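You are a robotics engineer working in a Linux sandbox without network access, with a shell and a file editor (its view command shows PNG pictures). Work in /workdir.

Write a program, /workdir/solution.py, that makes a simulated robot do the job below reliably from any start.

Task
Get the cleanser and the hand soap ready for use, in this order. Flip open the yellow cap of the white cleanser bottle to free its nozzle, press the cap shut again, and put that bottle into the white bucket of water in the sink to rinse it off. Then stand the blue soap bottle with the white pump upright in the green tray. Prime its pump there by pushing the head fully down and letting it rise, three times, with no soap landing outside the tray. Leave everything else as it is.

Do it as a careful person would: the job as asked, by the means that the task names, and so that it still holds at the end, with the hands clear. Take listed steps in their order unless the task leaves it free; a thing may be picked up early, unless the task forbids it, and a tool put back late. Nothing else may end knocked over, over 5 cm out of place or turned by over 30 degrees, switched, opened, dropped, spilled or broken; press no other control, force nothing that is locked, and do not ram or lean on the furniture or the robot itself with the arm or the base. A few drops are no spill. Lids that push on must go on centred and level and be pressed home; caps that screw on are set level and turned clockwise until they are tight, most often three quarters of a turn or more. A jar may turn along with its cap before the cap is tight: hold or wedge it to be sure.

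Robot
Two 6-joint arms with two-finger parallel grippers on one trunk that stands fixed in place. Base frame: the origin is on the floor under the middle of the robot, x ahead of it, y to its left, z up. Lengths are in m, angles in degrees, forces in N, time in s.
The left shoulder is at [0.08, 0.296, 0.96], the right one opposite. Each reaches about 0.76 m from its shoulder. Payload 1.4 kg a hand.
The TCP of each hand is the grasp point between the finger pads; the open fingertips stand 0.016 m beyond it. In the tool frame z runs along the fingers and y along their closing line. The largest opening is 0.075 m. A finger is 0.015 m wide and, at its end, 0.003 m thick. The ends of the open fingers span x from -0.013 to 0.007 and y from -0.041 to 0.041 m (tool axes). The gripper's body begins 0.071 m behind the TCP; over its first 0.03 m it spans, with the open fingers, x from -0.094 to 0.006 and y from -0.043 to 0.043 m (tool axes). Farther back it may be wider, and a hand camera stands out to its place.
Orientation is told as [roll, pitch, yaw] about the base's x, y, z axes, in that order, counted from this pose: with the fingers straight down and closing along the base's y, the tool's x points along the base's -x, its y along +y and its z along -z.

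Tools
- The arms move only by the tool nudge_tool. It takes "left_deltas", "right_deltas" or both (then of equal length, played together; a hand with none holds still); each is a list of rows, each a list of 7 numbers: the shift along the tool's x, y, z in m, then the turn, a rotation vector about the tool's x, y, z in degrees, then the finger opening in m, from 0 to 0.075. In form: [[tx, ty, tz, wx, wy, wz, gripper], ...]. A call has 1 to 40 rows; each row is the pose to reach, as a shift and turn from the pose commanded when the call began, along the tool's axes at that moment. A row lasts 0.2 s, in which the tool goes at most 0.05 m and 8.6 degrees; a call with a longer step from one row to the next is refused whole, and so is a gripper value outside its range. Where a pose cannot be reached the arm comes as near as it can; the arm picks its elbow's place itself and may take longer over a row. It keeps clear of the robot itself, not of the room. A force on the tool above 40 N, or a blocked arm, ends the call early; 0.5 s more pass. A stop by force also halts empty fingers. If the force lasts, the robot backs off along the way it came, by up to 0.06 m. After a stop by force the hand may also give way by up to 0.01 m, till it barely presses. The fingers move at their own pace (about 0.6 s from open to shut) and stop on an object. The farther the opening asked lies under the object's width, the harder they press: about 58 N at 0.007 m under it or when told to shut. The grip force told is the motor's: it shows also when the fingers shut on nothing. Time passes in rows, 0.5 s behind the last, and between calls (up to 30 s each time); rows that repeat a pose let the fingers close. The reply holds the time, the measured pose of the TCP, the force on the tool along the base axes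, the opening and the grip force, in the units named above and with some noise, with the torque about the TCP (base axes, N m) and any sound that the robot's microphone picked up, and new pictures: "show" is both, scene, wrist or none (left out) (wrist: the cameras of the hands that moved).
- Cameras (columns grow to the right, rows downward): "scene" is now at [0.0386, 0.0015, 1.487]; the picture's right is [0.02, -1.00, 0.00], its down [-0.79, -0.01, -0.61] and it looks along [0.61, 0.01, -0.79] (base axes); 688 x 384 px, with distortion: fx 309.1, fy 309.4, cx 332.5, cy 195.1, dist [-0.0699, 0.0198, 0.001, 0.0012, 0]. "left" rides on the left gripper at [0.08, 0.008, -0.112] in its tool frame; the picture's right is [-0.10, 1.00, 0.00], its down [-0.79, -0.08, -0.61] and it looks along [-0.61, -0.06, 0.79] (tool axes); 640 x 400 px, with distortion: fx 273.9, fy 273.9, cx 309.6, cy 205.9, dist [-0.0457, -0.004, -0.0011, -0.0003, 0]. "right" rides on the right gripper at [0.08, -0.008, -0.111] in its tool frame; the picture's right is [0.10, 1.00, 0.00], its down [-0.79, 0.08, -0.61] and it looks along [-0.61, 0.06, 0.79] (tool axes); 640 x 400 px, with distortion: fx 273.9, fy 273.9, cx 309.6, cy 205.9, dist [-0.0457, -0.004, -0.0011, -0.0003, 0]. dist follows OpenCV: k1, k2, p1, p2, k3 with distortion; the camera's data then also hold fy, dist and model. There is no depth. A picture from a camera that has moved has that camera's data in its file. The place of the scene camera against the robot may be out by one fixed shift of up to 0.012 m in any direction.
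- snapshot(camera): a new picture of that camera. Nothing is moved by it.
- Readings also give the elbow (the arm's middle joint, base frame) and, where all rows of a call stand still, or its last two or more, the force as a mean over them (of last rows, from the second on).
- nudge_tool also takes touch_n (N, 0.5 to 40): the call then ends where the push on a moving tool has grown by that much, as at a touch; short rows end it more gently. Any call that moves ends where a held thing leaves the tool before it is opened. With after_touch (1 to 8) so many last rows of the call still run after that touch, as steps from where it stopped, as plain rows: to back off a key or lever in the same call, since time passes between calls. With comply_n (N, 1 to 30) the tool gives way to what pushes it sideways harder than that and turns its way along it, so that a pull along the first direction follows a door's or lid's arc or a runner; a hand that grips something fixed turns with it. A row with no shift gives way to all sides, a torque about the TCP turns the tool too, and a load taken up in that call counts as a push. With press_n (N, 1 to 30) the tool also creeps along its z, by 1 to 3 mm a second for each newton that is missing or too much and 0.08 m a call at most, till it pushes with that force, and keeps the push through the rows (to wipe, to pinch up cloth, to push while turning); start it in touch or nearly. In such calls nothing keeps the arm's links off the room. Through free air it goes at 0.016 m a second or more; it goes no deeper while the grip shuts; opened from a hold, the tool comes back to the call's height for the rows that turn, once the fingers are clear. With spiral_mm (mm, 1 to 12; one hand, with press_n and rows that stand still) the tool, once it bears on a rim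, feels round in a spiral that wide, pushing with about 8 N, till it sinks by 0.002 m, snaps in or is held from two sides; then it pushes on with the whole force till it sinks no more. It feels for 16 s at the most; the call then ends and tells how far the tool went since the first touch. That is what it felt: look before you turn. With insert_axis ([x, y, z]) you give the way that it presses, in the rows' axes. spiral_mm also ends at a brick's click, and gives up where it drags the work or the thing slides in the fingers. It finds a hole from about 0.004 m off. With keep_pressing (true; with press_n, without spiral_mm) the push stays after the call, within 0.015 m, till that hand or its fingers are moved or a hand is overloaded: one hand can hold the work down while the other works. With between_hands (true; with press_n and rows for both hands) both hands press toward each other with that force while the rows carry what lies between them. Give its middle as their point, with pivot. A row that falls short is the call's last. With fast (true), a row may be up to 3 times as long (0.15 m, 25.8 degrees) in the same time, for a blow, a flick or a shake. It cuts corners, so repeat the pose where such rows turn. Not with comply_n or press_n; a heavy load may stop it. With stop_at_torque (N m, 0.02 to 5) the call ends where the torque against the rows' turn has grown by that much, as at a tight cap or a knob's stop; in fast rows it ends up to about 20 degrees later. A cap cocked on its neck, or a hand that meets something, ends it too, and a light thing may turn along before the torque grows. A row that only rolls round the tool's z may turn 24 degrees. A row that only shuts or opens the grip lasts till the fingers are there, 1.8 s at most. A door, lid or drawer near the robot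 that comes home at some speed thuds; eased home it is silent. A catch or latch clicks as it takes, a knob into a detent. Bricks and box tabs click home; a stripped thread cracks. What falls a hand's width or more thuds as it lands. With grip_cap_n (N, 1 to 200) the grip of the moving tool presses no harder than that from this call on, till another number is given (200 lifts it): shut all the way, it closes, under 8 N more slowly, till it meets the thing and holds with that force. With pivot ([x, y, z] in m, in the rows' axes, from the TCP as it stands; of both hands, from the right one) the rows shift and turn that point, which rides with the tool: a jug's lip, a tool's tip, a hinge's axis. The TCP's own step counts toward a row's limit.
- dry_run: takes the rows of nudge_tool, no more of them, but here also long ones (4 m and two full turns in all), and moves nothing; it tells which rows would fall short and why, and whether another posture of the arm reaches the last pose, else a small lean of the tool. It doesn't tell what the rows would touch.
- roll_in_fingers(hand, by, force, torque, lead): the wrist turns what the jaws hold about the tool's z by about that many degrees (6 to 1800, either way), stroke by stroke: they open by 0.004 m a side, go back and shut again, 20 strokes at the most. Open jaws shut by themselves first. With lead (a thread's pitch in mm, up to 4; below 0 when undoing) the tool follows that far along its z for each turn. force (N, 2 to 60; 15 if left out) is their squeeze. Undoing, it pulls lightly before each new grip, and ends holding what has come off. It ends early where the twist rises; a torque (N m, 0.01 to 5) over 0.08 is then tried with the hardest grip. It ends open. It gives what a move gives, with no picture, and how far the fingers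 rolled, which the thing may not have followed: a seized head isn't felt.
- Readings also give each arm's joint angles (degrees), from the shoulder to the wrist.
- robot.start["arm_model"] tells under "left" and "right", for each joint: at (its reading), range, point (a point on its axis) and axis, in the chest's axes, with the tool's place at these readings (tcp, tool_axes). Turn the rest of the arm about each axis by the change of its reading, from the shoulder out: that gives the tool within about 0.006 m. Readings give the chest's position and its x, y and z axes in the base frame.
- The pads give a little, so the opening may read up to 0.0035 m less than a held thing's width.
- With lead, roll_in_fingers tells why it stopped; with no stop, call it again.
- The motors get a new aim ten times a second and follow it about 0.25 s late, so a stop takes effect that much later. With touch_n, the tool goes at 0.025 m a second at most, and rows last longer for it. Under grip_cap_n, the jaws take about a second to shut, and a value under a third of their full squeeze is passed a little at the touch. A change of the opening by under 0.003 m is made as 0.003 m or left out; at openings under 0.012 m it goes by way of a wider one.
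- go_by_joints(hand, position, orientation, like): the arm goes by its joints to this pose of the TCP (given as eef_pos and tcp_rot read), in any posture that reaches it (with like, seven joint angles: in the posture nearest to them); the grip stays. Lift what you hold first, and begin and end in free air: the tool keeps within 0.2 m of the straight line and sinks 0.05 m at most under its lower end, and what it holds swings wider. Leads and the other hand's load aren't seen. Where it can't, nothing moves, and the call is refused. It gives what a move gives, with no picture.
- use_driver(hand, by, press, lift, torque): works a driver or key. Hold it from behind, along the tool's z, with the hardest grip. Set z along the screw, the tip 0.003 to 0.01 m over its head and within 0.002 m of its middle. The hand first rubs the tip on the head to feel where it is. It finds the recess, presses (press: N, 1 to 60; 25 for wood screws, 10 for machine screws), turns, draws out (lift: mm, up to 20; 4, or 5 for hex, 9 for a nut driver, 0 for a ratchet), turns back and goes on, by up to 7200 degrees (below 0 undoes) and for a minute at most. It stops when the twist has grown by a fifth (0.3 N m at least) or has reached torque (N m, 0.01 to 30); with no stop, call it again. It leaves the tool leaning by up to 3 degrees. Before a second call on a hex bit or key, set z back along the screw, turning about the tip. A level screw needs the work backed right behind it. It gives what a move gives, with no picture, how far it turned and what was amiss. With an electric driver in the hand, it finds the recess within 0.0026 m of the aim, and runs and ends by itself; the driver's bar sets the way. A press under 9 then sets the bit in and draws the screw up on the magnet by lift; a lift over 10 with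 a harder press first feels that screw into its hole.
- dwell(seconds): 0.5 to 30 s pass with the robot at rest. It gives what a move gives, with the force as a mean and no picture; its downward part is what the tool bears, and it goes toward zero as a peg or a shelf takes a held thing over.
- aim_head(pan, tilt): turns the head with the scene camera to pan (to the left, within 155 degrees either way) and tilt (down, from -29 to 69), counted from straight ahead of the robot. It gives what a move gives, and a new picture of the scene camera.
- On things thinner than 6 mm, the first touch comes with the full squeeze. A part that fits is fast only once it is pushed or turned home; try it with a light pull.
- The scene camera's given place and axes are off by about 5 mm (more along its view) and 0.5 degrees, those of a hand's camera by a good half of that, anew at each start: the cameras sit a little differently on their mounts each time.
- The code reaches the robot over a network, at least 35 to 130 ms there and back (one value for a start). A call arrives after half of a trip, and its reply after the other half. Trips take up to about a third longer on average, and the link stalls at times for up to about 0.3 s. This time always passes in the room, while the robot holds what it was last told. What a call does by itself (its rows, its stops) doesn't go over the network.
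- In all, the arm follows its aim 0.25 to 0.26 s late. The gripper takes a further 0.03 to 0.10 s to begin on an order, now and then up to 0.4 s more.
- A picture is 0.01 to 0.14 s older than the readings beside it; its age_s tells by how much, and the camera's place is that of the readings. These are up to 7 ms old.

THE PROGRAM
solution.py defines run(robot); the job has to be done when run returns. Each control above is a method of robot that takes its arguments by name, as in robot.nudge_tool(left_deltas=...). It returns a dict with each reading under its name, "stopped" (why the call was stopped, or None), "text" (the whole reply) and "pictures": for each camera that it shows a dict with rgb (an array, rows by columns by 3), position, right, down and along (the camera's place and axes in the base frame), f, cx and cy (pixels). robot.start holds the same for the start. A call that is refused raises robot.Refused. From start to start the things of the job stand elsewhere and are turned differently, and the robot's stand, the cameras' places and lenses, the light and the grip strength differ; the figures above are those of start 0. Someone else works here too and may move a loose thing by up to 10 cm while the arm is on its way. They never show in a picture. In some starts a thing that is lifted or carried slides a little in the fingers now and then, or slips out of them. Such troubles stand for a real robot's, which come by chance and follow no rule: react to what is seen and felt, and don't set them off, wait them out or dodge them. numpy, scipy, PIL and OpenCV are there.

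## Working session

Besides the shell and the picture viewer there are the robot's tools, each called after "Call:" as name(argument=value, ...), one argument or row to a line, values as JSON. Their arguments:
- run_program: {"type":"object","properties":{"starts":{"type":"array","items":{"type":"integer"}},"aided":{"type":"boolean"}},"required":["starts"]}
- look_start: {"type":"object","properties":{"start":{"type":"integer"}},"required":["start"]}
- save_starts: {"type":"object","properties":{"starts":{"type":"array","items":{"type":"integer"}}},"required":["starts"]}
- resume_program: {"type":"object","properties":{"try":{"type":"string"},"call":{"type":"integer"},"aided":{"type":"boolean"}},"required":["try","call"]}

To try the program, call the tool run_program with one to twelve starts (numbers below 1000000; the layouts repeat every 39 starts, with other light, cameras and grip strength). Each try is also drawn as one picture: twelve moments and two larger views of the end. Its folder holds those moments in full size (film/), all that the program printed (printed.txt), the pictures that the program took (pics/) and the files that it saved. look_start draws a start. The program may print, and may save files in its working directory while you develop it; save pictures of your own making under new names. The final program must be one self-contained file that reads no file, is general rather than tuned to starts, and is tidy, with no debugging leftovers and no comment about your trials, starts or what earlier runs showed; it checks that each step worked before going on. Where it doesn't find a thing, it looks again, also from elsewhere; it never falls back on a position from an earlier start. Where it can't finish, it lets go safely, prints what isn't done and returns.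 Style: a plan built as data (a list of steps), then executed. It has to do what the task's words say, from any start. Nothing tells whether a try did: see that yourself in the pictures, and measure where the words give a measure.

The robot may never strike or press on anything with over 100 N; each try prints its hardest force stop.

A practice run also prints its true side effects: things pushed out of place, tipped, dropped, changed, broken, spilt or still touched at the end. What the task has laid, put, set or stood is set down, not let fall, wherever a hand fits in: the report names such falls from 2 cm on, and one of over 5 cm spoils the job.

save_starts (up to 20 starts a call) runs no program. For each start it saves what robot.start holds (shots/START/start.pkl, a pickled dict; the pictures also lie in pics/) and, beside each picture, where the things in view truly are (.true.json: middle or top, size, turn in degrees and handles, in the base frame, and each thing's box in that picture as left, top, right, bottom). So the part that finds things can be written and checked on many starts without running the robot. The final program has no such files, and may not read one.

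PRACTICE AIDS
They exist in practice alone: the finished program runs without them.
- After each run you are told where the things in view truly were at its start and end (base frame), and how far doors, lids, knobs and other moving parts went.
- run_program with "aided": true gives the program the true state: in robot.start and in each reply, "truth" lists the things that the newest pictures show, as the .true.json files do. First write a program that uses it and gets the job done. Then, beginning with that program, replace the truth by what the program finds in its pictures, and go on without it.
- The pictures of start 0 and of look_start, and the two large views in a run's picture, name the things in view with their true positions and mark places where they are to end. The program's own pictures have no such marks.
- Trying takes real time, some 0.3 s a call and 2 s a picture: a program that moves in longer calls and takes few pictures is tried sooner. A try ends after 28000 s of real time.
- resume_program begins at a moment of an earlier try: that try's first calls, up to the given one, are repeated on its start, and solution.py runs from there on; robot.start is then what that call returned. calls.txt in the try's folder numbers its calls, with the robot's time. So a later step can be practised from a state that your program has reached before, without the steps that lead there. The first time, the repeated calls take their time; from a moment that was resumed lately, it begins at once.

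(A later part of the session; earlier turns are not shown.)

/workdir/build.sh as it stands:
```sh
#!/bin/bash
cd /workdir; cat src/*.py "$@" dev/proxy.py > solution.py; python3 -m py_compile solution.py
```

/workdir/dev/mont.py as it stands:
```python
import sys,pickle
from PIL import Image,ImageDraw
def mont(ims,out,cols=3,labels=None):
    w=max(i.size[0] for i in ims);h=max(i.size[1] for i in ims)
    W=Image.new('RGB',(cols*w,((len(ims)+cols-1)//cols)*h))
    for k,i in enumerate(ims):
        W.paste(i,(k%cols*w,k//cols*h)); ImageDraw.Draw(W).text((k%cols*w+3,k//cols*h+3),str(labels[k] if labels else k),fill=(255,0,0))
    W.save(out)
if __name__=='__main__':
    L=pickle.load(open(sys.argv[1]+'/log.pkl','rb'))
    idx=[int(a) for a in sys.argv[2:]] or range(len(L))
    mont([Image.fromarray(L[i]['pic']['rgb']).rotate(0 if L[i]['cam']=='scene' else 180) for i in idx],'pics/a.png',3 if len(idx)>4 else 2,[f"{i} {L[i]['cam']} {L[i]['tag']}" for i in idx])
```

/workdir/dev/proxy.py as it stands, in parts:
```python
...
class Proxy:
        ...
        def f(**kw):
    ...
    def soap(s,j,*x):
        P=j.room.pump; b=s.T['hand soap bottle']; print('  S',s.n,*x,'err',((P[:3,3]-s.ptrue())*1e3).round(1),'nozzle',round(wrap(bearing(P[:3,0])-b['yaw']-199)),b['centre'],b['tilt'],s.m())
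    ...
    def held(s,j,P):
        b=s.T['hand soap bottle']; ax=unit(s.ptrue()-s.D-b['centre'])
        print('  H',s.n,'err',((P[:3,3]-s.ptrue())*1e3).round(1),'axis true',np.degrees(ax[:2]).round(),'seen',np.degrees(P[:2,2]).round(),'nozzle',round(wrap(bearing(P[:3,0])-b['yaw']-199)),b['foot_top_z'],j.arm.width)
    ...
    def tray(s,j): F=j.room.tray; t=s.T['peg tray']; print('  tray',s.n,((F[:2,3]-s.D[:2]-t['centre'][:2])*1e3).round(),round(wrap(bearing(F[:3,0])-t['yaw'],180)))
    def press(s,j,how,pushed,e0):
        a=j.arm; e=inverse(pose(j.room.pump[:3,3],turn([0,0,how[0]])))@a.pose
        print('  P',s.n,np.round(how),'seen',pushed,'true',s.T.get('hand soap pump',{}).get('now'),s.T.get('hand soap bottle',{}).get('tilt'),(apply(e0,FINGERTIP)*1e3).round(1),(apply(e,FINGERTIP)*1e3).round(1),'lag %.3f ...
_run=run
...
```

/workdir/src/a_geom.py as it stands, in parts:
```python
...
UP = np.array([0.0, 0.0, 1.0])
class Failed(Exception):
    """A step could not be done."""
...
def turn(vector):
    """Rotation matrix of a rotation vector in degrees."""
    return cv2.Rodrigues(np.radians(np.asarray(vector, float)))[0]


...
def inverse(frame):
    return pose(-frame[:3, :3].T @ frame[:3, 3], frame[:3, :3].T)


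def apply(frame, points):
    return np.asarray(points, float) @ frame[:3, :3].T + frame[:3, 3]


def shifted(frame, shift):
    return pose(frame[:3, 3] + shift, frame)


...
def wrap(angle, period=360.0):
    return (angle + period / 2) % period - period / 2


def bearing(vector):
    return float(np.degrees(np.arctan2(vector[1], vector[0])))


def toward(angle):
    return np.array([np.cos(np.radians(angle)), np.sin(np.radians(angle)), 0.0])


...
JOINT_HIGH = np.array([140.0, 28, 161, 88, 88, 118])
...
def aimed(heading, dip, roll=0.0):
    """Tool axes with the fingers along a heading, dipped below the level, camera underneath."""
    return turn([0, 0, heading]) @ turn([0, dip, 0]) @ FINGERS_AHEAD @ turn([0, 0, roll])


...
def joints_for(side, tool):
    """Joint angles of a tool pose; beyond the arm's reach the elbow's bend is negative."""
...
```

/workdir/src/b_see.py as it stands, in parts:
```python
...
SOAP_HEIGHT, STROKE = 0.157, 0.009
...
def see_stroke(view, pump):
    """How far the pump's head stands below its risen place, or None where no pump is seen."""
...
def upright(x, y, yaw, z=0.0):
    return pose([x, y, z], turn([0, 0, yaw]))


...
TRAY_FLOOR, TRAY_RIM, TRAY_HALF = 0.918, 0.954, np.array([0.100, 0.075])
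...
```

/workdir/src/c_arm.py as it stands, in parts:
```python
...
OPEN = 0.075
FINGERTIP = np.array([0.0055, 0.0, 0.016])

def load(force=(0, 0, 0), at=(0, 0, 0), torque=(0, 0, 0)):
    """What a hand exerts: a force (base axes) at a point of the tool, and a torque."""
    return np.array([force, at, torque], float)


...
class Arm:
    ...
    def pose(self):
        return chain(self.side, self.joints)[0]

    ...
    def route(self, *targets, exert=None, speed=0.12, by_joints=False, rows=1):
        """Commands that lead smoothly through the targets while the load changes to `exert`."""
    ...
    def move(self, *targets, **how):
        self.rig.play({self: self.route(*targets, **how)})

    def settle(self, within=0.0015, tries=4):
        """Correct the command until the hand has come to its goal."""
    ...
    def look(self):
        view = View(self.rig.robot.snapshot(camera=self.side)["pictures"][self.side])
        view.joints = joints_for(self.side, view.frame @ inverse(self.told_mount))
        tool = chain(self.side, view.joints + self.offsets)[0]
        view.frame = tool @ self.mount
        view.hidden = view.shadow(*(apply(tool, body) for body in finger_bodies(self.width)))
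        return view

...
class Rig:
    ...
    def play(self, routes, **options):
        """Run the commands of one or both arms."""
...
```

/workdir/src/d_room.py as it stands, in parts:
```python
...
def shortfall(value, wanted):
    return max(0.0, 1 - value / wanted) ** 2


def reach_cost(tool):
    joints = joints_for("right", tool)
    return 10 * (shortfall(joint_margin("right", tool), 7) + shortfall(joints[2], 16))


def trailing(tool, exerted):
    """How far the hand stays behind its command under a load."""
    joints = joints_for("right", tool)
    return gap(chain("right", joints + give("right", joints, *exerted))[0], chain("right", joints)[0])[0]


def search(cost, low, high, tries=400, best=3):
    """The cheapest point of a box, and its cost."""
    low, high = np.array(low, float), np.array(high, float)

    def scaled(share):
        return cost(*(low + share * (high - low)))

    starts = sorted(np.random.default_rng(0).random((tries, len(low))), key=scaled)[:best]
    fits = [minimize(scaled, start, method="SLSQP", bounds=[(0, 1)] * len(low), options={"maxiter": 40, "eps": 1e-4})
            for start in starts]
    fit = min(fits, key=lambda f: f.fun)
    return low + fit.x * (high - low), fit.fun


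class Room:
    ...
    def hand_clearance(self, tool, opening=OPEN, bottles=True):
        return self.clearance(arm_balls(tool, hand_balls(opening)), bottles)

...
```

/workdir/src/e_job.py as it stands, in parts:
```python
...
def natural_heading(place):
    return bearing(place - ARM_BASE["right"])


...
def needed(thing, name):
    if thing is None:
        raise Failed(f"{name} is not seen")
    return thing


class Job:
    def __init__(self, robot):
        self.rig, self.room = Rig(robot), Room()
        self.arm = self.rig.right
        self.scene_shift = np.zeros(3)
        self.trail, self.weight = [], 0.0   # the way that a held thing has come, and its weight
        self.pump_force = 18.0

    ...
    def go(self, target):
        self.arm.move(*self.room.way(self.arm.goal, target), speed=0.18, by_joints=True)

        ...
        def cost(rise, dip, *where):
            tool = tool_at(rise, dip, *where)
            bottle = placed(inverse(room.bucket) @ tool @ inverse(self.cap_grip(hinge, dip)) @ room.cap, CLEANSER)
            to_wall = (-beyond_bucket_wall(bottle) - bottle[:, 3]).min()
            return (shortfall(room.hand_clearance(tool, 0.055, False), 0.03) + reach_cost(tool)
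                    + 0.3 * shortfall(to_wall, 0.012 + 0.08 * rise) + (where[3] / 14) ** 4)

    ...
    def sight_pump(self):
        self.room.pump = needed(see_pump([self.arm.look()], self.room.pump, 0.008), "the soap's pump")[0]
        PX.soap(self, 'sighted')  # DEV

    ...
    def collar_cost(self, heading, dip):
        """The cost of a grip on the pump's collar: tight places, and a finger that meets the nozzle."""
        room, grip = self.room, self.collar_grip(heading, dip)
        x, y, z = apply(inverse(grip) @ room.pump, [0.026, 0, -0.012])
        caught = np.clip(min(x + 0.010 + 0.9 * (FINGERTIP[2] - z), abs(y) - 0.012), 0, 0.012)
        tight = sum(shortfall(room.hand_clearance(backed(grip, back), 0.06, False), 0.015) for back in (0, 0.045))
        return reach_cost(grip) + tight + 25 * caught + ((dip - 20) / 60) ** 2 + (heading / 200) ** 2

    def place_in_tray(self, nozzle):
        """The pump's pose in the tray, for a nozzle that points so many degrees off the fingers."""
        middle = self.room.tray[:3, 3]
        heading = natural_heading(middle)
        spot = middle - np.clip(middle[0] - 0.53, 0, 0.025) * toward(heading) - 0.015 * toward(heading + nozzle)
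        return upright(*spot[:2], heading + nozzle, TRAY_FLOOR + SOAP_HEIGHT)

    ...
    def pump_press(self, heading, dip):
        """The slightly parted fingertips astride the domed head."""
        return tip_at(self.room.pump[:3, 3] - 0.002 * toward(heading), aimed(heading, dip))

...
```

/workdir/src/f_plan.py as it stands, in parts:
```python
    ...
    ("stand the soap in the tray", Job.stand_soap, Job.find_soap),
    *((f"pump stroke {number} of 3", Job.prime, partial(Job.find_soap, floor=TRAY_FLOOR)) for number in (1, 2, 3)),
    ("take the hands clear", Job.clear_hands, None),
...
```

```bash
cd /workdir && sed -n 250,480p src/e_job.py
```

```text
        if arm.opening == OPEN:
            self.go(backed(self.lid_grip(0), 0.05))
            if self.lid_angle() > 55:
                self.fork_lid()
        if arm.opening < OPEN:
            arm.move(*map(self.lid_fork, np.linspace(self.lid_angle(), 40, 14)), speed=0.08)
            self.withdraw(0.04)
        arm.opening = 0.0
        arm.move(shifted(self.lid_press(90), -0.04 * toward(self.hinge_heading())))
        angle = self.lid_angle()
        if angle > 65:
            raise Failed("the lid did not swing back")
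        arm.move(self.lid_press(angle + 30))
        arm.settle()
        arm.move(*map(self.lid_press, np.linspace(angle + 20, 0, 10)), speed=0.03)
        for force in (5, 11):
            arm.move(exert=load(-force * UP, FINGERTIP), speed=0.03)
            arm.move(exert=load(), speed=0.05)
            if self.lid_angle() < LID_SHUT:
                break
        arm.move(shifted(arm.goal, 0.025 * UP))
        arm.grip(OPEN)
        if self.lid_angle() > LID_SHUT:
            raise Failed("the lid is not shut")

    # The bucket

    def way_into_bucket(self):
        """The hand's poses from the grip on the ledge to the bucket's floor."""
        room, hinge = self.room, self.hinge_heading()

        def tool_at(rise, dip, x, y, heading, lean):
            low = self.cap_grip(hinge, dip)[2, 3] - LEDGE + BUCKET_FLOOR
            return pose([x, y, low + rise], aimed(heading, dip + lean))

        def cost(rise, dip, *where):
            tool = tool_at(rise, dip, *where)
            bottle = placed(inverse(room.bucket) @ tool @ inverse(self.cap_grip(hinge, dip)) @ room.cap, CLEANSER)
            to_wall = (-beyond_bucket_wall(bottle) - bottle[:, 3]).min()
            return (shortfall(room.hand_clearance(tool, 0.055, False), 0.03) + reach_cost(tool)
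                    + 0.3 * shortfall(to_wall, 0.012 + 0.08 * rise) + (where[3] / 14) ** 4)

        def lift_cost(x, y, heading, lean):
            tool = tool_at(rises[-1], dip, x, y, heading, lean)
            excess = max(0, trailing(tool, load(CLEANSER_WEIGHT * UP)) - 0.06)
            return reach_cost(tool) + (lean / 20) ** 4 + (excess / 0.006) ** 2

        def next_to(where, span, price):
            return search(lambda *new: price(*new) + 0.1 * (((new - where) / span) ** 2).sum(),
                          where - span, where + span, tries=20, best=1)[0]

        x, y = room.bucket[:2, 3]
        (dip, *where), value = search(lambda d, *w: cost(0, d, *w) + reach_cost(self.cap_grip(hinge, d)) + ((d - 30) / 60) ** 2,
                                      [12, x - 0.15, y - 0.15, -10, -8], [40, x + 0.1, y + 0.15, 85, 8], tries=1500, best=6)
        rises, tools = [0, 0.02, 0.04, 0.06, 0.08, 0.105, 0.14, 0.19, 0.25, 0.305], [tool_at(0, dip, *where)]
        print('bucket plan dip %.0f' % dip, np.round(where, 3), 'cost %.2f' % value, 'clear %.3f' % room.hand_clearance(tools[0], 0.055, False))  # DEV
        for before, rise in zip(rises, rises[1:]):
            where = next_to(np.array(where), np.array([1, 1, 400, 250]) * (rise - before), partial(cost, rise, dip))
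            tools.append(tool_at(rise, dip, *where))
        grip = self.cap_grip(hinge, dip)
        lifted = next_to(np.r_[grip[:2, 3], hinge, 0], np.array([0.05, 0.02, 12, 16]), lift_cost)
        return [grip, tool_at(rises[-1], dip, *lifted), *tools[::-1]]

    def check_bucket(self):
        bucket = needed(see_bucket(self.look_from_head()), "the bucket")
        distance, angle = gap(bucket, needed(self.room.bucket, "the bucket"))
        print('bucket check %.3f %.1f' % (distance, angle))  # DEV
        if distance > 0.02 or angle > 8:
            raise Failed("the bucket is not where it was")

    def cleanser_in_bucket(self, scene):
        spots = [scene.on_level(pixels_of(patch), BUCKET_RIM).mean(0) for patch in blobs(scene.colour("yellow"), 15)]
        return any(beyond_bucket_wall(apply(inverse(self.room.bucket), [spot]))[0] < 0 for spot in spots)

    def find_bucket(self):
        self.room.bucket = needed(see_bucket(*self.overlook()), "the bucket")
        self.go(ASIDE)
        if self.cleanser_in_bucket(self.look_from_head()):
            self.room.cap = None
        else:
            self.find_cleanser()

    def rinse(self):
        arm, room = self.arm, self.room
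        if room.cap is not None:
            self.check_bucket()
            grip, lifted, *descent = self.way_into_bucket()
            if gap(arm.goal, grip)[0] > 0.08:
                self.go(backed(grip, 0.06))
                self.lid_angle()
            self.take(grip, 2 * CAP_RADIUS, CLEANSER_WEIGHT)
            self.lift(lifted)
            self.check_bucket()
            self.set_down(*descent, rows=30)
            arm.look(); PX.hand(arm, 'in bucket')  # DEV
            if arm.pose[2, 3] - descent[-1][2, 3] > 0.03:
                raise Failed("the bottle did not reach the bucket's floor")
            self.release(0.065)
            room.cap = None
            arm.move(exert=load())
            arm.move(*descent[-2::-1], speed=0.08)
            arm.opening = OPEN
            self.go(ASIDE)
        if not self.cleanser_in_bucket(self.look_from_head()):
            raise Failed("the cleanser is not in the bucket")

    # The soap

    def find_soap(self, floor=LEDGE):
        room, level = self.room, floor + 0.055
        scene = self.look_from_head()
        room.tray, middle = needed(see_tray(scene), "the tray"), locate([scene], "soap", level)
        PX.tray(self)  # DEV
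        if middle is None:
            middle = needed(locate(self.overlook()[1], "soap", level), "the soap")
        room.pump = pose([*middle[:2], floor + SOAP_HEIGHT])
        PX.soap(self, 'from head')  # DEV
        self.place_pump((-35, 35, 0))

    def place_pump(self, swings):
        room, top = self.room, self.room.pump[:3, 3]
        views = self.look_around(top, swings)
        middle = needed(locate(views, "soap", top[2] - 0.09, top, 0.06), "the soap")
        pump, sightings = needed(see_pump(views, pose(middle + 0.09 * UP)), "the soap's pump")
        room.pump = pose(pump[:3, 3], turn([0, 0, see_nozzle(sightings)]))
        PX.soap(self, 'placed', 'rough', ((middle - pump[:3, 3])[:2] * 1e3).round())  # DEV

    def sight_pump(self):
        self.room.pump = needed(see_pump([self.arm.look()], self.room.pump, 0.008), "the soap's pump")[0]
        PX.soap(self, 'sighted')  # DEV

    def collar_grip(self, heading, dip):
        return tip_at(apply(self.room.pump, [0, 0, -0.051]) + 0.009 * toward(heading), aimed(heading, dip))

    def collar_cost(self, heading, dip):
        """The cost of a grip on the pump's collar: tight places, and a finger that meets the nozzle."""
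        room, grip = self.room, self.collar_grip(heading, dip)
        x, y, z = apply(inverse(grip) @ room.pump, [0.026, 0, -0.012])
        caught = np.clip(min(x + 0.010 + 0.9 * (FINGERTIP[2] - z), abs(y) - 0.012), 0, 0.012)
        tight = sum(shortfall(room.hand_clearance(backed(grip, back), 0.06, False), 0.015) for back in (0, 0.045))
        return reach_cost(grip) + tight + 25 * caught + ((dip - 20) / 60) ** 2 + (heading / 200) ** 2

    def place_in_tray(self, nozzle):
        """The pump's pose in the tray, for a nozzle that points so many degrees off the fingers."""
        middle = self.room.tray[:3, 3]
        heading = natural_heading(middle)
        spot = middle - np.clip(middle[0] - 0.53, 0, 0.025) * toward(heading) - 0.015 * toward(heading + nozzle)
        return upright(*spot[:2], heading + nozzle, TRAY_FLOOR + SOAP_HEIGHT)

    def stand_soap(self):
        arm, room = self.arm, self.room
        room.sink_side = (room.sink_side + room.pump[1, 3] - 0.044) / 2
        (heading, dip), value = search(self.collar_cost, [-50, 5], [50, 40], tries=200)
        print('collar grip %.0f %.0f cost %.2f clear %.3f nozzle %.0f' % (heading, dip, value, room.hand_clearance(self.collar_grip(heading, dip), 0.06, False), wrap(bearing(room.pump[:3, 0]) - heading)))  # DEV
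        self.go(shifted(backed(self.collar_grip(heading, dip), 0.045), 0.02 * UP))
        self.sight_pump()
        arm.grip(0.06)
        grip = self.collar_grip(heading, dip)
        self.take(grip, 0.029, SOAP_WEIGHT)
        homeward = -toward(natural_heading(grip[:3, 3]))
        self.lift(shifted(grip, 0.02 * UP + 0.005 * homeward), shifted(grip, 0.16 * UP + 0.07 * homeward))
        hold, nozzle = inverse(room.pump) @ grip, bearing(room.pump[:3, 0]) - heading
        room.pump = None
        self.lift(shifted(self.place_in_tray(nozzle) @ hold, 0.07 * UP))
        room.tray = needed(see_tray(self.look_from_head()), "the tray")
        PX.tray(self)  # DEV
        heading = bearing(arm.pose[:3, 2])
        held = see_held_soap(arm.look(), arm.pose @ inverse(hold), heading)
        PX.held(self, held)  # DEV
        pump = self.place_in_tray(bearing(held[:3, 0]) - heading)
        put = pump @ inverse(held) @ arm.pose
        self.set_down(shifted(put, 0.06 * UP), put, rows=12)
        arm.look(); PX.held(self, pump)  # DEV
        if arm.pose[2, 3] - arm.goal[2, 3] > 0.02:
            raise Failed("the bottle did not reach the tray's floor")
        self.release()
        room.pump = pump
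        arm.move(backed(arm.goal, 0.06), exert=load(), speed=0.06)
        self.check_soap()

    def check_soap(self):
        """The bottle stands upright in the tray, with its nozzle well inside the rim."""
        self.place_pump((30, -35, 0))
        spots = apply(inverse(self.room.tray) @ self.room.pump, [[0, 0, 0], [0.04, 0, 0]])
        if beyond_box(spots, *TRAY_HALF, 0.018).max() > -0.012:
            raise Failed("the soap would not land in the tray")

    def pump_press(self, heading, dip):
        """The slightly parted fingertips astride the domed head."""
        return tip_at(self.room.pump[:3, 3] - 0.002 * toward(heading), aimed(heading, dip))

    def press_cost(self, heading, dip):
        above = shifted(self.pump_press(heading, dip), 0.015 * UP)
        return (reach_cost(above) + shortfall(self.room.hand_clearance(above, 0.01, False), 0.04)
                + shortfall(JOINT_HIGH[3] - joints_for("right", above)[3], 13) + shortfall(dip, 38)
                + 10 * trailing(above, load(-self.pump_force * UP, FINGERTIP))
                + ((heading - natural_heading(above[:3, 3])) / 200) ** 2)

    def prime(self):
        """One stroke of the pump."""
        arm, room = self.arm, self.room
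        how, _ = search(self.press_cost, [-60, 30], [45, 55], tries=100, best=2)
        above = shifted(self.pump_press(*how), 0.015 * UP)
        if arm.opening == OPEN:
            self.go(above)
            arm.grip(0.010)
        self.sight_pump()
        touch = self.pump_press(*how)
        arm.move(shifted(touch, 0.003 * UP), speed=0.03)
        arm.settle(0.001)
        arm.move(touch, exert=load(-3 * UP, FINGERTIP), speed=0.02)
        e0 = inverse(pose(room.pump[:3, 3], turn([0, 0, how[0]]))) @ arm.pose  # DEV
        down = arm.route(shifted(touch, -0.015 * UP), exert=load(-(self.pump_force + 1) * UP, FINGERTIP), speed=0.04)
        self.rig.play({arm: down + down[-1:] * 2 + arm.route(exert=load(-(self.pump_force - 1) * UP, FINGERTIP))})
        pushed = see_stroke(arm.look(), room.pump)
        PX.press(self, how, pushed, e0)  # DEV
        self.rig.play({arm: arm.route(touch, exert=load(), speed=0.05) + arm.route(above, speed=0.03)})
        if needed(pushed, "the soap's pump") < STROKE - 0.0016:
            self.pump_force += 4
            raise Failed("the pump's head did not go fully down")
        risen = see_stroke(arm.look(), room.pump)
        if needed(risen, "the soap's pump") > 0.002:
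            raise Failed("the pump's head did not rise")

    def clear_hands(self):
        self.arm.opening = OPEN
        self.go(ASIDE)
```

```bash
cd /workdir && cat runs/019_start3/dev.txt; ls runs/019_start3; cat dev/all.py | head -60; cat dev/crop.py
```

```text
off [-0.   1.  -1.5 -0.   1.2 -3. ] mount [ 2.4  0.6 -5.4] D [ 4.6  1.3 -0.8] tab -2 bucket ([-3.0, 0.0], -1.3) tray ([-2.0, -2.0], 0.3) front 0.435
  T 26 lid -0.0 [0.542, -0.198, 0.931] 174.0 0 seen 3.3 [6.9 2.2 0.2] err [ 0. -0. -1.] 0.0749
  T 28 lid -0.0 [0.542, -0.198, 0.931] 174.0 0 seen 3.1 [ 6.  -2.3  0.8] err [-1.   0.2  0.3] 0.0749
  T 34 lid 70.0 [0.542, -0.197, 0.931] 175.0 0 seen 71.9 [ 1.2 -1.   0.1] err [ 1.  -0.3  0.2] 0.0562
  T 35 lid 70.0 [0.542, -0.197, 0.931] 175.0 0 seen 70.9 [-0.3  0.1  0.2] err [ 1.  -0.3  0.2] 0.0562
  T 37 lid 70.0 [0.542, -0.197, 0.931] 175.0 0 seen 71.5 [0.3 3.6 1.3] err [-1.3 -0.6 -3. ] 0.0562
  T 43 lid 147.6 [0.542, -0.197, 0.931] 175.0 0 seen 143.5 [-6.8 -5.  -2.2] err [-0.4 -0.  -1.6] 0.0151
  T 44 lid 147.6 [0.542, -0.197, 0.931] 175.0 0 seen 143.8 [-4.5  0.5 -0.7] err [-0.4 -0.  -1.6] 0.0151
  T 48 lid 33.8 [0.542, -0.197, 0.931] 174.0 0 seen 36.1 [4.6 2.2 0.9] err [1.3 0.2 1.5] 0.0
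  ~~ 52 click
  T 55 lid -0.0 [0.542, -0.197, 0.931] 174.0 0 seen 2.5 [ 2.   2.5 -0. ] err [0.8 1.6 0.3] 0.0
  T 58 lid -0.0 [0.542, -0.197, 0.931] 174.0 0 seen 0.8 [ 0.5 -0.4  0.5] err [-0.1  1.2 -2.6] 0.0749
bucket check 0.003 0.9
bucket plan dip 26 [ 0.677  0.09  46.538 -3.39 ] cost 0.41 clear 0.011
  T 63 lid -0.0 [0.537, -0.197, 1.032] 173.0 2 lifted at [ 0.549 -0.193  1.129] err [0.  0.3 1.3] F 6.1 lag 0.057 w 0.0428 [0.653, 0.079, 0.751]
bucket check 0.002 0.7
  T 65 lid -0.0 [0.68, 0.085, 0.73] -132.0 2 down at [0.677 0.091 0.826] err [-0.9  1.6  2.5] F -0.4 lag 0.013 w 0.0428 [0.653, 0.079, 0.751]
  T 66 lid -0.0 [0.68, 0.085, 0.73] -132.0 2 in bucket at [0.677 0.091 0.826] err [-0.9  1.6  2.5] F -0.4 lag 0.013 w 0.0428 [0.653, 0.079, 0.751]
  tray 73 [-1. -2.] 0
  S 73 from head err [15.4 -7.3  0.8] nozzle 25 [0.643, -0.205, 0.894] 0 []
  S 79 placed rough [-3. -3.] err [0.9 1.5 0.1] nozzle 5 [0.643, -0.205, 0.894] 0 [0.53, 0.41, 0.52]
collar grip -45 19 cost 0.06 clear 0.014 nozzle 25
  S 81 sighted err [1.7 2.4 0.4] nozzle 5 [0.643, -0.205, 0.894] 0 [0.51]
  T 87 lid -0.0 [0.684, 0.086, 0.729] -132.0 0 lifted at [ 0.58  -0.208  1.101] err [ 3.   2.  -2.9] F 3.0 lag 0.025 w 0.0259 [0.653, 0.079, 0.751]
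  T 88 lid -0.0 [0.684, 0.086, 0.729] -132.0 0 lifted at [ 0.473 -0.377  1.107] err [ 0.7 -0.5  2.8] F 2.0 lag 0.018 w 0.0259 [0.653, 0.079, 0.751]
  tray 89 [-2. -2.] 0
  H 90 err [ 4.6 -1.5  4. ] axis true [0. 0.] seen [-0.  0.] nozzle 5 [0.989, 1.121] 0.0259
  T 91 lid -0.0 [0.684, 0.086, 0.729] -132.0 0 down at [ 0.473 -0.378  1.035] err [ 1.  -1.2  2.2] F -0.8 lag 0.012 w 0.0259 [0.653, 0.079, 0.751]
  H 92 err [ 5.6 -0.3  0.8] axis true [-1.  0.] seen [0. 0.] nozzle 5 [0.918, 1.05] 0.0259
  S 101 placed rough [ 1. -5.] err [ 1.5 -1.2  2.6] nozzle 2 [0.468, -0.379, 0.984] 0 [0.47, 0.48, 0.57]
  S 104 sighted err [ 1.2 -1.5  2.3] nozzle 2 [0.468, -0.379, 0.984] 0 [0.58]
  P 112 [-11.  52.] seen 0.01 true 0.009 0 [-5.3  0.  -5.2] [ -7.2  -0.4 -18.2] lag 0.080 [0.52]
  S 115 sighted err [1.7 0.5 2.6] nozzle 2 [0.469, -0.379, 0.984] 0 [0.6, 0.57]
  P 121 [-11.  52.] seen None true -0.0 0 [-9.6 -0.3 -6.3] [-65.   -1.1 -86.7] lag 0.004 [0.03]
Could not pump stroke 2 of 3: the soap's pump is not seen
  tray 127 [-2. -2.] 0
  S 127 from head err [ 16.4 -23.3   0.8] nozzle -9 [0.465, -0.378, 0.984] 0 []
  S 133 placed rough [ 2. -6.] err [2.8 0.5 1.9] nozzle -1 [0.465, -0.378, 0.984] 0 [0.51, 0.48, 0.58]
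  S 136 sighted err [3.1 0.8 2.4] nozzle -1 [0.465, -0.378, 0.984] 0 [0.6]
  P 141 [-10.  52.] seen 0.01 true 0.009 0 [-4.9 -0.5 -4.7] [ -6.2  -1.4 -17.7] lag 0.083 [0.54]
  S 144 sighted err [ 1.9 -0.9  2.4] nozzle -1 [0.466, -0.378, 0.984] 0 [0.62, 0.59]
  P 149 [-10.  52.] seen 0.01 true 0.009 0 [-6.1 -0.8 -5.6] [ -8.4  -1.1 -18.6] lag 0.080 [0.51]
All steps are done.
cpu 24
cal.pkl
calls.pkl
calls.txt
dev.txt
film
film.png
log.pkl
pics
printed.txt
solution.py
import glob as _g,pickle,sys,time
exec(''.join(open(f).read() for f in sorted(_g.glob('/workdir/src/*.py'))))
from mont import mont,Image
np.set_printoptions(precision=3,suppress=True,linewidth=200)
def rd(s):
    return pose(s['right_eef_pos'],Rotation.from_euler('xyz',s['right_tcp_rot'],degrees=True).as_matrix()@FINGERS_DOWN)
def tr(l,name):
    r={}
    for t in l['truth'] or []:
        if t['name']==name: r.update(t)
    return r
def LOG(p): return pickle.load(open(sorted(_g.glob(f'/workdir/runs/{p}'))[-1]+'/log.pkl','rb'))
def calib(L,idx):
    V=[]
    for i in idx:
        v=View(L[i]['pic']); T=rd(L[i]['state']); v.joints=joints_for('right',T); v.m=inverse(T)@v.frame; v.hidden=v.shadow(*(apply(T,b) for b in finger_bodies(L[i]['state']['right_grip_width']))); V.append(v)
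    off,m,F=fit_hand('right',V,V[0].m)
    for v,f in zip(V,F): v.frame=f
    return V,off,m
def plane(v,o,eu,ev,n,m):
    U,W=np.meshgrid(np.arange(n),np.arange(m)); P=np.array(o)+U[...,None]*np.array(eu)+W[...,None]*np.array(ev)
    uv=v.project(P).astype(np.float32); return np.clip(cv2.remap(v.rgb,uv[...,0],uv[...,1],cv2.INTER_CUBIC),0,255).astype(np.uint8)
def capcrop(v,top,edge,K=None,ang=0,S=400,half=.035):
    u,w=v.project(top-[0,0,.008]); r=half*v.focal/np.linalg.norm(top-v.place); k=S/2/r
    im=cv2.warpAffine(np.clip(v.rgb,0,255).astype(np.uint8),np.array([[k,0,-(u-r)*k],[0,k,-(w-r)*k]]),(S,S),flags=cv2.INTER_CUBIC); f=lambda P:((v.project(P)-[u-r,w-r])*k).round().astype(np.int32)
    if edge is not None:
        for p in f(apply(v.frame,np.c_[edge,np.ones(len(edge))])): cv2.circle(im,tuple(map(int,p)),1,(255,0,0),-1)
    if K is not None:
        for P in(apply(K,CAP_BASE),apply(lid_swing(K,ang)@K,LID),apply(lid_swing(K,ang)@K,TAB)): cv2.polylines(im,[cv2.convexHull(f(P))],True,(0,0,255))
    return Image.fromarray(im).rotate(180)
def views_of(run,idx):
    d=sorted(_g.glob(f'/workdir/runs/{run}'))[-1]
    L=pickle.load(open(d+'/log.pkl','rb')); off,mount,told,D,sh=pickle.load(open(d+'/cal.pkl','rb'))
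    V=[]
    for i in idx:
        v=View(L[i]['pic'])
        if L[i]['cam']=='scene': v.frame=shifted(v.frame,sh)
        else:
            v.joints=joints_for('right',v.frame@inverse(told)); T=chain('right',v.joints+off)[0]; v.frame=T@mount; v.tool=T
            v.hidden=v.shadow(*(apply(T,b) for b in finger_bodies(L[i]['state']['right_grip_width'])))
        v.l=L[i]; V.append(v)
    return V,D

def soapcrop(v,P,bodies,S=380,half=.06,down=.045):
    u,w=v.project(apply(P,[0,0,-down])); r=half*v.focal/np.linalg.norm(P[:3,3]-v.place); k=S/2/r
    im=cv2.warpAffine(np.clip(255*(v.rgb/255)**.8,0,255).astype(np.uint8),np.array([[k,0,-(u-r)*k],[0,k,-(w-r)*k]]),(S,S),flags=cv2.INTER_CUBIC)
    for z in silhouette(v,P,bodies)[0]: cv2.circle(im,(int(round((z.real-u+r)*k)),int(round((z.imag-w+r)*k))),0,(255,0,0),-1)
    return Image.fromarray(im).rotate(180)

class PX: match=[]
import sys,glob; sys.path.insert(0,'/workdir/dev')
from mont import *
import numpy as np
# usage: crop.py run cam x0 y0 x1 y1 scale cols idx...
run=sorted(glob.glob(f'/workdir/runs/{sys.argv[1]}*'))[-1]; cam=sys.argv[2]; box=list(map(int,sys.argv[3:7])); sc=float(sys.argv[7]); cols=int(sys.argv[8])
L=[l for l in pickle.load(open(run+'/log.pkl','rb')) if cam in(l['cam'],'all')]
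print([(i,l['n']) for i,l in enumerate(L)] if len(sys.argv)<=9 else '')
idx=[int(a) for a in sys.argv[9:]] or range(len(L))
ims=[]
for i in idx:
    im=Image.fromarray((255*(L[i]['pic']['rgb']/255.)**0.7).astype(np.uint8)).rotate(0 if L[i]['cam']=='scene' else 180).crop(box); ims.append(im.resize((int(im.size[0]*sc),int(im.size[1]*sc)),Image.BICUBIC))
mont(ims,'/workdir/pics/a.png',cols,[f"{i}: {L[i]['cam']} {L[i]['tag']}" for i in idx])
```

```bash
cd /workdir && python3 - <<'E'
import re
p='src/e_job.py'; s=open(p).read()
a=s.index('    def pump_press(self'); b=s.index('    def clear_hands')
s=s[:a]+'''    def head_grip(self, heading, dip):
        """The pads on either side of the domed head, off which bare fingertips would slide."""
        axes = aimed(heading, dip)
        return pose(apply(self.room.pump, [0, 0, -0.0065]) - axes @ PADS, axes)

    def head_cost(self, heading, dip):
        above = shifted(self.head_grip(heading, dip), 0.028 * UP)
        return (reach_cost(above) + shortfall(self.room.hand_clearance(above, 0.04, False), 0.04)
                + shortfall(JOINT_HIGH[3] - joints_for("right", above)[3], 13) + shortfall(dip, 38)
                + 10 * trailing(above, load(-self.pump_force * UP, PADS))
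                + (wrap(heading - bearing(self.room.pump[:3, 0]), 180) / 60) ** 2)

    def push_pump(self):
        """Push the head down and let it rise; the stroke counts if the head is seen fully down."""
        arm, room = self.arm, self.room
        how = search(self.head_cost, [-60, 25], [45, 52], tries=100, best=2)
        if arm.opening == OPEN:
            self.go(shifted(self.head_grip(*how), 0.028 * UP))
            arm.grip(0.042)
        self.sight_pump()
        grip = self.head_grip(*how)
        arm.move(grip, speed=0.04)
        arm.settle(0.001)
        if not 0.016 < arm.grip(0) < 0.030:
            raise Failed("the fingers missed the pump's head")
        e0 = inverse(pose(room.pump[:3, 3], turn([0, 0, how[0]]))) @ arm.pose  # DEV
        w0 = arm.width  # DEV
        down = arm.route(shifted(grip, -0.014 * UP), exert=load(-(self.pump_force + 1) * UP, PADS), speed=0.04)
        self.rig.play({arm: down + down[-1:] * 2 + arm.route(exert=load(-(self.pump_force - 1) * UP, PADS))})
        pushed = see_stroke(arm.look(), room.pump)
        PX.press(self, how, pushed, e0, w0)  # DEV
        arm.move(grip, exert=load(), speed=0.05)
        arm.grip(0.042)
        if needed(pushed, "the soap's pump") < STROKE - 0.0016:
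            self.pump_force += 3
            raise Failed("the pump's head did not go fully down")
        self.strokes += 1

    def prime(self, number):
        if self.strokes < number:
            self.push_pump()
        risen = see_stroke(self.arm.look(), self.room.pump)  # DEV
        PX.soap(self, 'risen', risen)  # DEV
        if needed(risen, "the soap's pump") > 0.002:
            raise Failed("the pump's head did not rise")

'''+s[b:]
s=s.replace('self.pump_force = 18.0','self.pump_force, self.strokes = 18.0, 0')
s=s.replace('''        middle = self.room.tray[:3, 3]
        heading = natural_heading(middle)
        spot = middle - np.clip(middle[0] - 0.53, 0, 0.025) * toward(heading) - 0.015 * toward(heading + nozzle)
        return upright(*spot[:2], heading + nozzle, TRAY_FLOOR + SOAP_HEIGHT)
''','''        middle = self.room.tray[:3, 3]
        heading = natural_heading(middle)
        nozzle += heading - np.clip(0.8 * wrap(nozzle, 180), -50, 50)
        spot = middle - np.clip(middle[0] - 0.53, 0, 0.025) * toward(heading) - 0.015 * toward(nozzle)
        return upright(*spot[:2], nozzle, TRAY_FLOOR + SOAP_HEIGHT)
''')
s=s.replace('''"""The pump's pose in the tray, for a nozzle that points so many degrees off the fingers."""''','''"""The pump's pose in the tray: a nozzle so many degrees off the fingers is turned into line with the arm."""''')
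s=s.replace("pump = self.place_in_tray(bearing(held[:3, 0]) - heading)","pump = self.place_in_tray(nozzle)")
s=s.replace("(dip, *where), value = search(","dip, *where = search(").replace("'cost %.2f' % value, ","")
s=s.replace("(heading, dip), value = search(","heading, dip = search(").replace("(heading, dip, value, room","(heading, dip, self.collar_cost(heading, dip), room")
open(p,'w').write(s)
p='src/d_room.py'; s=open(p).read()
s=s.replace('''    fit = min(fits, key=lambda f: f.fun)
    return low + fit.x * (high - low), fit.fun''','''    return low + min(fits, key=lambda fit: fit.fun).x * (high - low)''').replace('"""The cheapest point of a box, and its cost."""','"""The cheapest point of a box."""')
open(p,'w').write(s)
p='src/c_arm.py'; s=open(p).read()
s=s.replace('FINGERTIP = np.array([0.0055, 0.0, 0.016])','FINGERTIP, PADS = np.array([0.0055, 0.0, 0.016]), np.array([-0.001, 0.0, 0.008])')
open(p,'w').write(s)
p='src/f_plan.py'; s=open(p).read()
s=s.replace('''    *((f"pump stroke {number} of 3", Job.prime, partial(Job.find_soap, floor=TRAY_FLOOR)) for number in (1, 2, 3)),''','''    *((f"make pump stroke {number} of 3", partial(Job.prime, number=number), partial(Job.find_soap, floor=TRAY_FLOOR))
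      for number in (1, 2, 3)),''')
open(p,'w').write(s)
p='dev/proxy.py'; s=open(p).read()
s=s.replace("def press(s,j,how,pushed,e0):","def press(s,j,how,pushed,e0,w0):").replace("(apply(e0,FINGERTIP)*1e3).round(1),(apply(e,FINGERTIP)*1e3).round(1),","(apply(e0,PADS)*1e3).round(1),(apply(e,PADS)*1e3).round(1),'w',w0,a.width,'noz',round(wrap(bearing(j.room.pump[:3,0])-how[0])),")
open(p,'w').write(s)
E
./build.sh; ls dev; python3 tab.py 2>/dev/null | head -42 || python3 dev/tab.py | head -42
```

```text
__pycache__
all.py
cal.py
cal2.py
cal3.py
cal4.py
cal5.py
cal6.py
cam.py
crop.py
e1.py
e2.py
e3.py
e4.py
e5.py
e6.py
kin.py
lib0.py
mont.py
proxy.py
r1.py
r2.py
r3.py
track.py
vis0.py
0 | C 0.622 -0.207 0.931 y-59.0 | S 0.724 -0.214 0.894 y-161.0 | B 0.653 0.079 0.751 y-84.0 | T 0.500 -0.365 0.934 y  0.0 | [0.3006, -0.2463, 0.8841] [1.0, 52.1] 0.96
1 | C 0.613 -0.207 0.931 y 10.0 | S 0.780 -0.218 0.894 y119.0 | B 0.753 0.079 0.751 y-84.0 | T 0.571 -0.371 0.934 y-179.0 | [0.3064, -0.3001, 0.8848] [2.4, 51.7] 0.9599
2 | C 0.633 -0.205 0.931 y-26.0 | S 0.776 -0.218 0.894 y-86.0 | B 0.653 0.079 0.751 y-84.0 | T 0.546 -0.383 0.934 y-179.0 | [0.2993, -0.2436, 0.8842] [-10.5, 48.9] 0.9599
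3 | C 0.542 -0.198 0.931 y174.0 | S 0.643 -0.205 0.894 y136.0 | B 0.653 0.079 0.751 y-84.0 | T 0.488 -0.373 0.934 y -4.0 | [0.2368, -0.4627, 1.0344] [-19.5, 45.6] 0.9599
4 | C 0.544 -0.205 0.931 y -1.0 | S 0.759 -0.211 0.894 y-132.0 | B 0.653 0.079 0.751 y-84.0 | T 0.500 -0.365 0.934 y  0.0 | [0.2999, -0.2443, 0.8842] [-12.0, 47.2] 0.96
5 | C 0.501 -0.201 0.931 y -3.0 | S 0.661 -0.215 0.894 y139.0 | B 0.653 0.079 0.751 y-84.0 | T 0.470 -0.361 0.934 y178.0 | [0.2374, -0.4625, 1.0342] [-16.0, 50.7] 0.96
6 | C 0.603 -0.205 0.931 y -9.0 | S 0.727 -0.212 0.894 y100.0 | B 0.653 0.079 0.751 y-84.0 | T 0.509 -0.357 0.934 y170.0 | [0.3025, -0.2445, 0.8868] [-9.8, 46.8] 0.96
7 | C 0.631 -0.255 0.931 y-20.0 | S 0.729 -0.257 0.894 y101.0 | B 0.653 0.029 0.751 y-84.0 | T 0.500 -0.415 0.934 y  0.0 | [0.2988, -0.2454, 0.8844] [-27.0, 45.2] 0.9599
8 | C 0.585 -0.263 0.931 y 23.0 | S 0.690 -0.249 0.894 y-13.0 | B 0.653 0.029 0.751 y-84.0 | T 0.544 -0.405 0.934 y174.0 | [0.3, -0.2436, 0.8844] [-13.5, 46.8] 0.9598
9 | C 0.525 -0.254 0.931 y-14.0 | S 0.753 -0.259 0.894 y-79.0 | B 0.653 0.029 0.751 y-84.0 | T 0.462 -0.424 0.934 y174.0 | [0.2987, -0.2443, 0.8851] [-25.1, 45.2] 0.9601
10 | C 0.647 -0.259 0.931 y-139.0 | S 0.756 -0.249 0.894 y172.0 | B 0.703 0.029 0.751 y-84.0 | T 0.505 -0.404 0.934 y171.0 | [0.3074, -0.2998, 0.883] [-3.8, 53.5] 0.9599
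11 | C 0.651 -0.220 0.931 y-12.0 | S 0.809 -0.200 0.894 y101.0 | B 0.703 0.079 0.751 y-84.0 | T 0.550 -0.365 0.934 y  0.0 | [0.3063, -0.3008, 0.8845] [-24.4, 42.9] 0.9602
12 | C 0.584 -0.206 0.931 y 34.0 | S 0.745 -0.214 0.894 y132.0 | B 0.653 0.079 0.751 y-84.0 | T 0.567 -0.376 0.934 y -3.0 | [0.2996, -0.2441, 0.8842] [-15.3, 49.9] 0.96
13 | C 0.637 -0.205 0.931 y-158.0 | S 0.776 -0.218 0.894 y-86.0 | B 0.632 0.079 0.751 y -1.0 | T 0.556 -0.360 0.934 y176.0 | [0.2991, -0.2445, 0.8842] [-5.2, 52.2] 0.9601
14 | C 0.561 -0.211 0.931 y 20.0 | S 0.761 -0.207 0.894 y113.0 | B 0.653 0.079 0.751 y-84.0 | T 0.500 -0.365 0.934 y  0.0 | [0.2994, -0.244, 0.8845] [-16.9, 42.4] 0.96
15 | C 0.588 -0.206 0.931 y 46.0 | S 0.718 -0.219 0.894 y-117.0 | B 0.653 0.079 0.751 y-84.0 | T 0.575 -0.374 0.934 y  2.0 | [0.2999, -0.2457, 0.8843] [-1.9, 52.1] 0.96
16 | C 0.583 -0.217 0.931 y  4.0 | S 0.706 -0.204 0.894 y-158.0 | B 0.653 0.079 0.751 y-84.0 | T 0.500 -0.365 0.934 y  0.0 | [0.2957, -0.2451, 0.8844] [-22.1, 57.1] 0.96
17 | C 0.614 -0.219 0.931 y-11.0 | S 0.759 -0.203 0.894 y -7.0 | B 0.653 0.079 0.751 y-84.0 | T 0.500 -0.365 0.934 y  0.0 | [0.2993, -0.2441, 0.8845] [-3.1, 43.1] 0.9601
18 | C 0.653 -0.248 0.931 y -1.0 | S 0.748 -0.251 0.894 y 99.0 | B 0.703 0.029 0.751 y-84.0 | T 0.494 -0.431 0.934 y-177.0 | [0.299, -0.2443, 0.8842] [-12.2, 47.7] 0.96
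19 | C 0.596 -0.248 0.931 y -8.0 | S 0.750 -0.260 0.894 y  6.0 | B 0.703 0.029 0.751 y-84.0 | T 0.550 -0.415 0.934 y  0.0 | [0.3067, -0.3002, 0.8846] [-25.8, 47.0] 0.9598
20 | C 0.668 -0.201 0.931 y  9.0 | S 0.799 -0.209 0.894 y138.0 | B 0.703 0.079 0.751 y-84.0 | T 0.572 -0.362 0.934 y169.0 | [0.3056, -0.3003, 0.8846] [-20.2, 52.8] 0.96
21 | C 0.632 -0.263 0.931 y-155.0 | S 0.755 -0.257 0.894 y-11.0 | B 0.653 0.029 0.751 y-84.0 | T 0.500 -0.415 0.934 y  0.0 | [0.302, -0.2439, 0.8851] [-24.7, 48.4] 0.9602
22 | C 0.561 -0.211 0.931 y 20.0 | S 0.660 -0.199 0.894 y -6.0 | B 0.647 0.115 0.751 y 93.0 | T 0.500 -0.365 0.934 y  0.0 | [0.2998, -0.2442, 0.8842] [4.0, 40.9] 0.96
23 | C 0.576 -0.246 0.931 y  3.0 | S 0.754 -0.260 0.894 y173.0 | B 0.653 0.029 0.751 y-84.0 | T 0.500 -0.415 0.934 y  0.0 | [0.2996, -0.244, 0.8844] [-7.2, 41.3] 0.96
24 | C 0.591 -0.205 0.931 y-93.0 | S 0.697 -0.204 0.894 y143.0 | B 0.603 0.079 0.751 y-84.0 | T 0.557 -0.378 0.934 y179.0 | [0.2373, -0.4624, 1.0343] [-1.5, 53.7] 0.9599
25 | C 0.600 -0.264 0.931 y 30.0 | S 0.750 -0.257 0.894 y-53.0 | B 0.653 0.029 0.751 y-84.0 | T 0.500 -0.415 0.934 y  0.0 | [0.2996, -0.2466, 0.8845] [-25.5, 50.3] 0.9599
26 | C 0.571 -0.200 0.931 y-173.0 | S 0.737 -0.213 0.894 y-179.0 | B 0.653 0.079 0.751 y-84.0 | T 0.505 -0.386 0.934 y179.0 | [0.2987, -0.2443, 0.8842] [-9.5, 53.3] 0.96
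27 | C 0.587 -0.264 0.931 y 17.0 | S 0.699 -0.261 0.894 y-127.0 | B 0.653 0.029 0.751 y-84.0 | T 0.562 -0.429 0.934 y-177.0 | [0.3006, -0.246, 0.8845] [-22.1, 44.6] 0.96
28 | C 0.603 -0.208 0.931 y-158.0 | S 0.711 -0.213 0.894 y-16.0 | B 0.653 0.079 0.751 y-84.0 | T 0.500 -0.365 0.934 y  0.0 | [0.3017, -0.2435, 0.886] [-7.0, 50.6] 0.9601
29 | C 0.540 -0.263 0.931 y173.0 | S 0.657 -0.272 0.894 y-87.0 | B 0.653 0.029 0.751 y-84.0 | T 0.588 -0.417 0.934 y  4.0 | [0.3028, -0.2464, 0.886] [-3.0, 43.8] 0.96
30 | C 0.580 -0.215 0.931 y-166.0 | S 0.695 -0.225 0.894 y107.0 | B 0.640 0.112 0.751 y 93.0 | T 0.500 -0.365 0.934 y  0.0 | [0.2971, -0.2477, 0.8842] [-3.3, 43.3] 0.9601
31 | C 0.637 -0.213 0.931 y-28.0 | S 0.776 -0.218 0.894 y-86.0 | B 0.653 0.079 0.751 y-84.0 | T 0.501 -0.365 0.934 y  0.0 | [0.3013, -0.2469, 0.8871] [-16.8, 48.7] 0.9601
32 | C 0.530 -0.204 0.931 y167.0 | S 0.740 -0.208 0.894 y-179.0 | B 0.653 0.079 0.751 y-84.0 | T 0.508 -0.352 0.934 y171.0 | [0.2997, -0.2442, 0.8843] [4.0, 52.3] 0.96
33 | C 0.620 -0.207 0.931 y 22.0 | S 0.727 -0.198 0.894 y 96.0 | B 0.653 0.079 0.751 y-84.0 | T 0.500 -0.365 0.934 y  0.0 | [0.2962, -0.245, 0.8838] [5.8, 55.0] 0.9601
34 | C 0.547 -0.258 0.931 y149.0 | S 0.687 -0.270 0.894 y 68.0 | B 0.581 0.023 0.751 y-171.0 | T 0.481 -0.409 0.934 y170.0 | [0.2358, -0.4626, 1.0342] [-32.3, 56.3] 0.9602
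35 | C 0.609 -0.208 0.931 y 43.0 | S 0.778 -0.206 0.894 y-15.0 | B 0.653 0.079 0.751 y-84.0 | T 0.502 -0.365 0.934 y -1.0 | [0.3024, -0.2457, 0.8867] [-19.0, 45.2] 0.9601
36 | C 0.607 -0.207 0.931 y 64.0 | S 0.752 -0.208 0.894 y -2.0 | B 0.653 0.079 0.751 y-84.0 | T 0.484 -0.363 0.934 y-13.0 | [0.2365, -0.4625, 1.0341] [3.5, 43.4] 0.9599
37 | C 0.546 -0.207 0.931 y  5.0 | S 0.720 -0.208 0.894 y 14.0 | B 0.653 0.079 0.751 y-84.0 | T 0.587 -0.383 0.934 y  0.0 | [0.2986, -0.2443, 0.8843] [-2.8, 55.4] 0.96
38 | C 0.610 -0.213 0.931 y 12.0 | S 0.776 -0.218 0.894 y-86.0 | B 0.653 0.079 0.751 y-84.0 | T 0.600 -0.359 0.934 y -2.0 | [0.2998, -0.2442, 0.8844] [-17.1, 50.2] 0.96
{'bucket handle', 'peg tray', 'measuring cup', 'wash temperature dial', 'tall plastic cup', 'outlet reset button', 'washer lid', 'hand soap pump', 'night light', 'cream cleanser', 'soil level dial', 'outlet test button', 'cream cleanser flip lid', 'hand soap bottle', 'bucket'}
```

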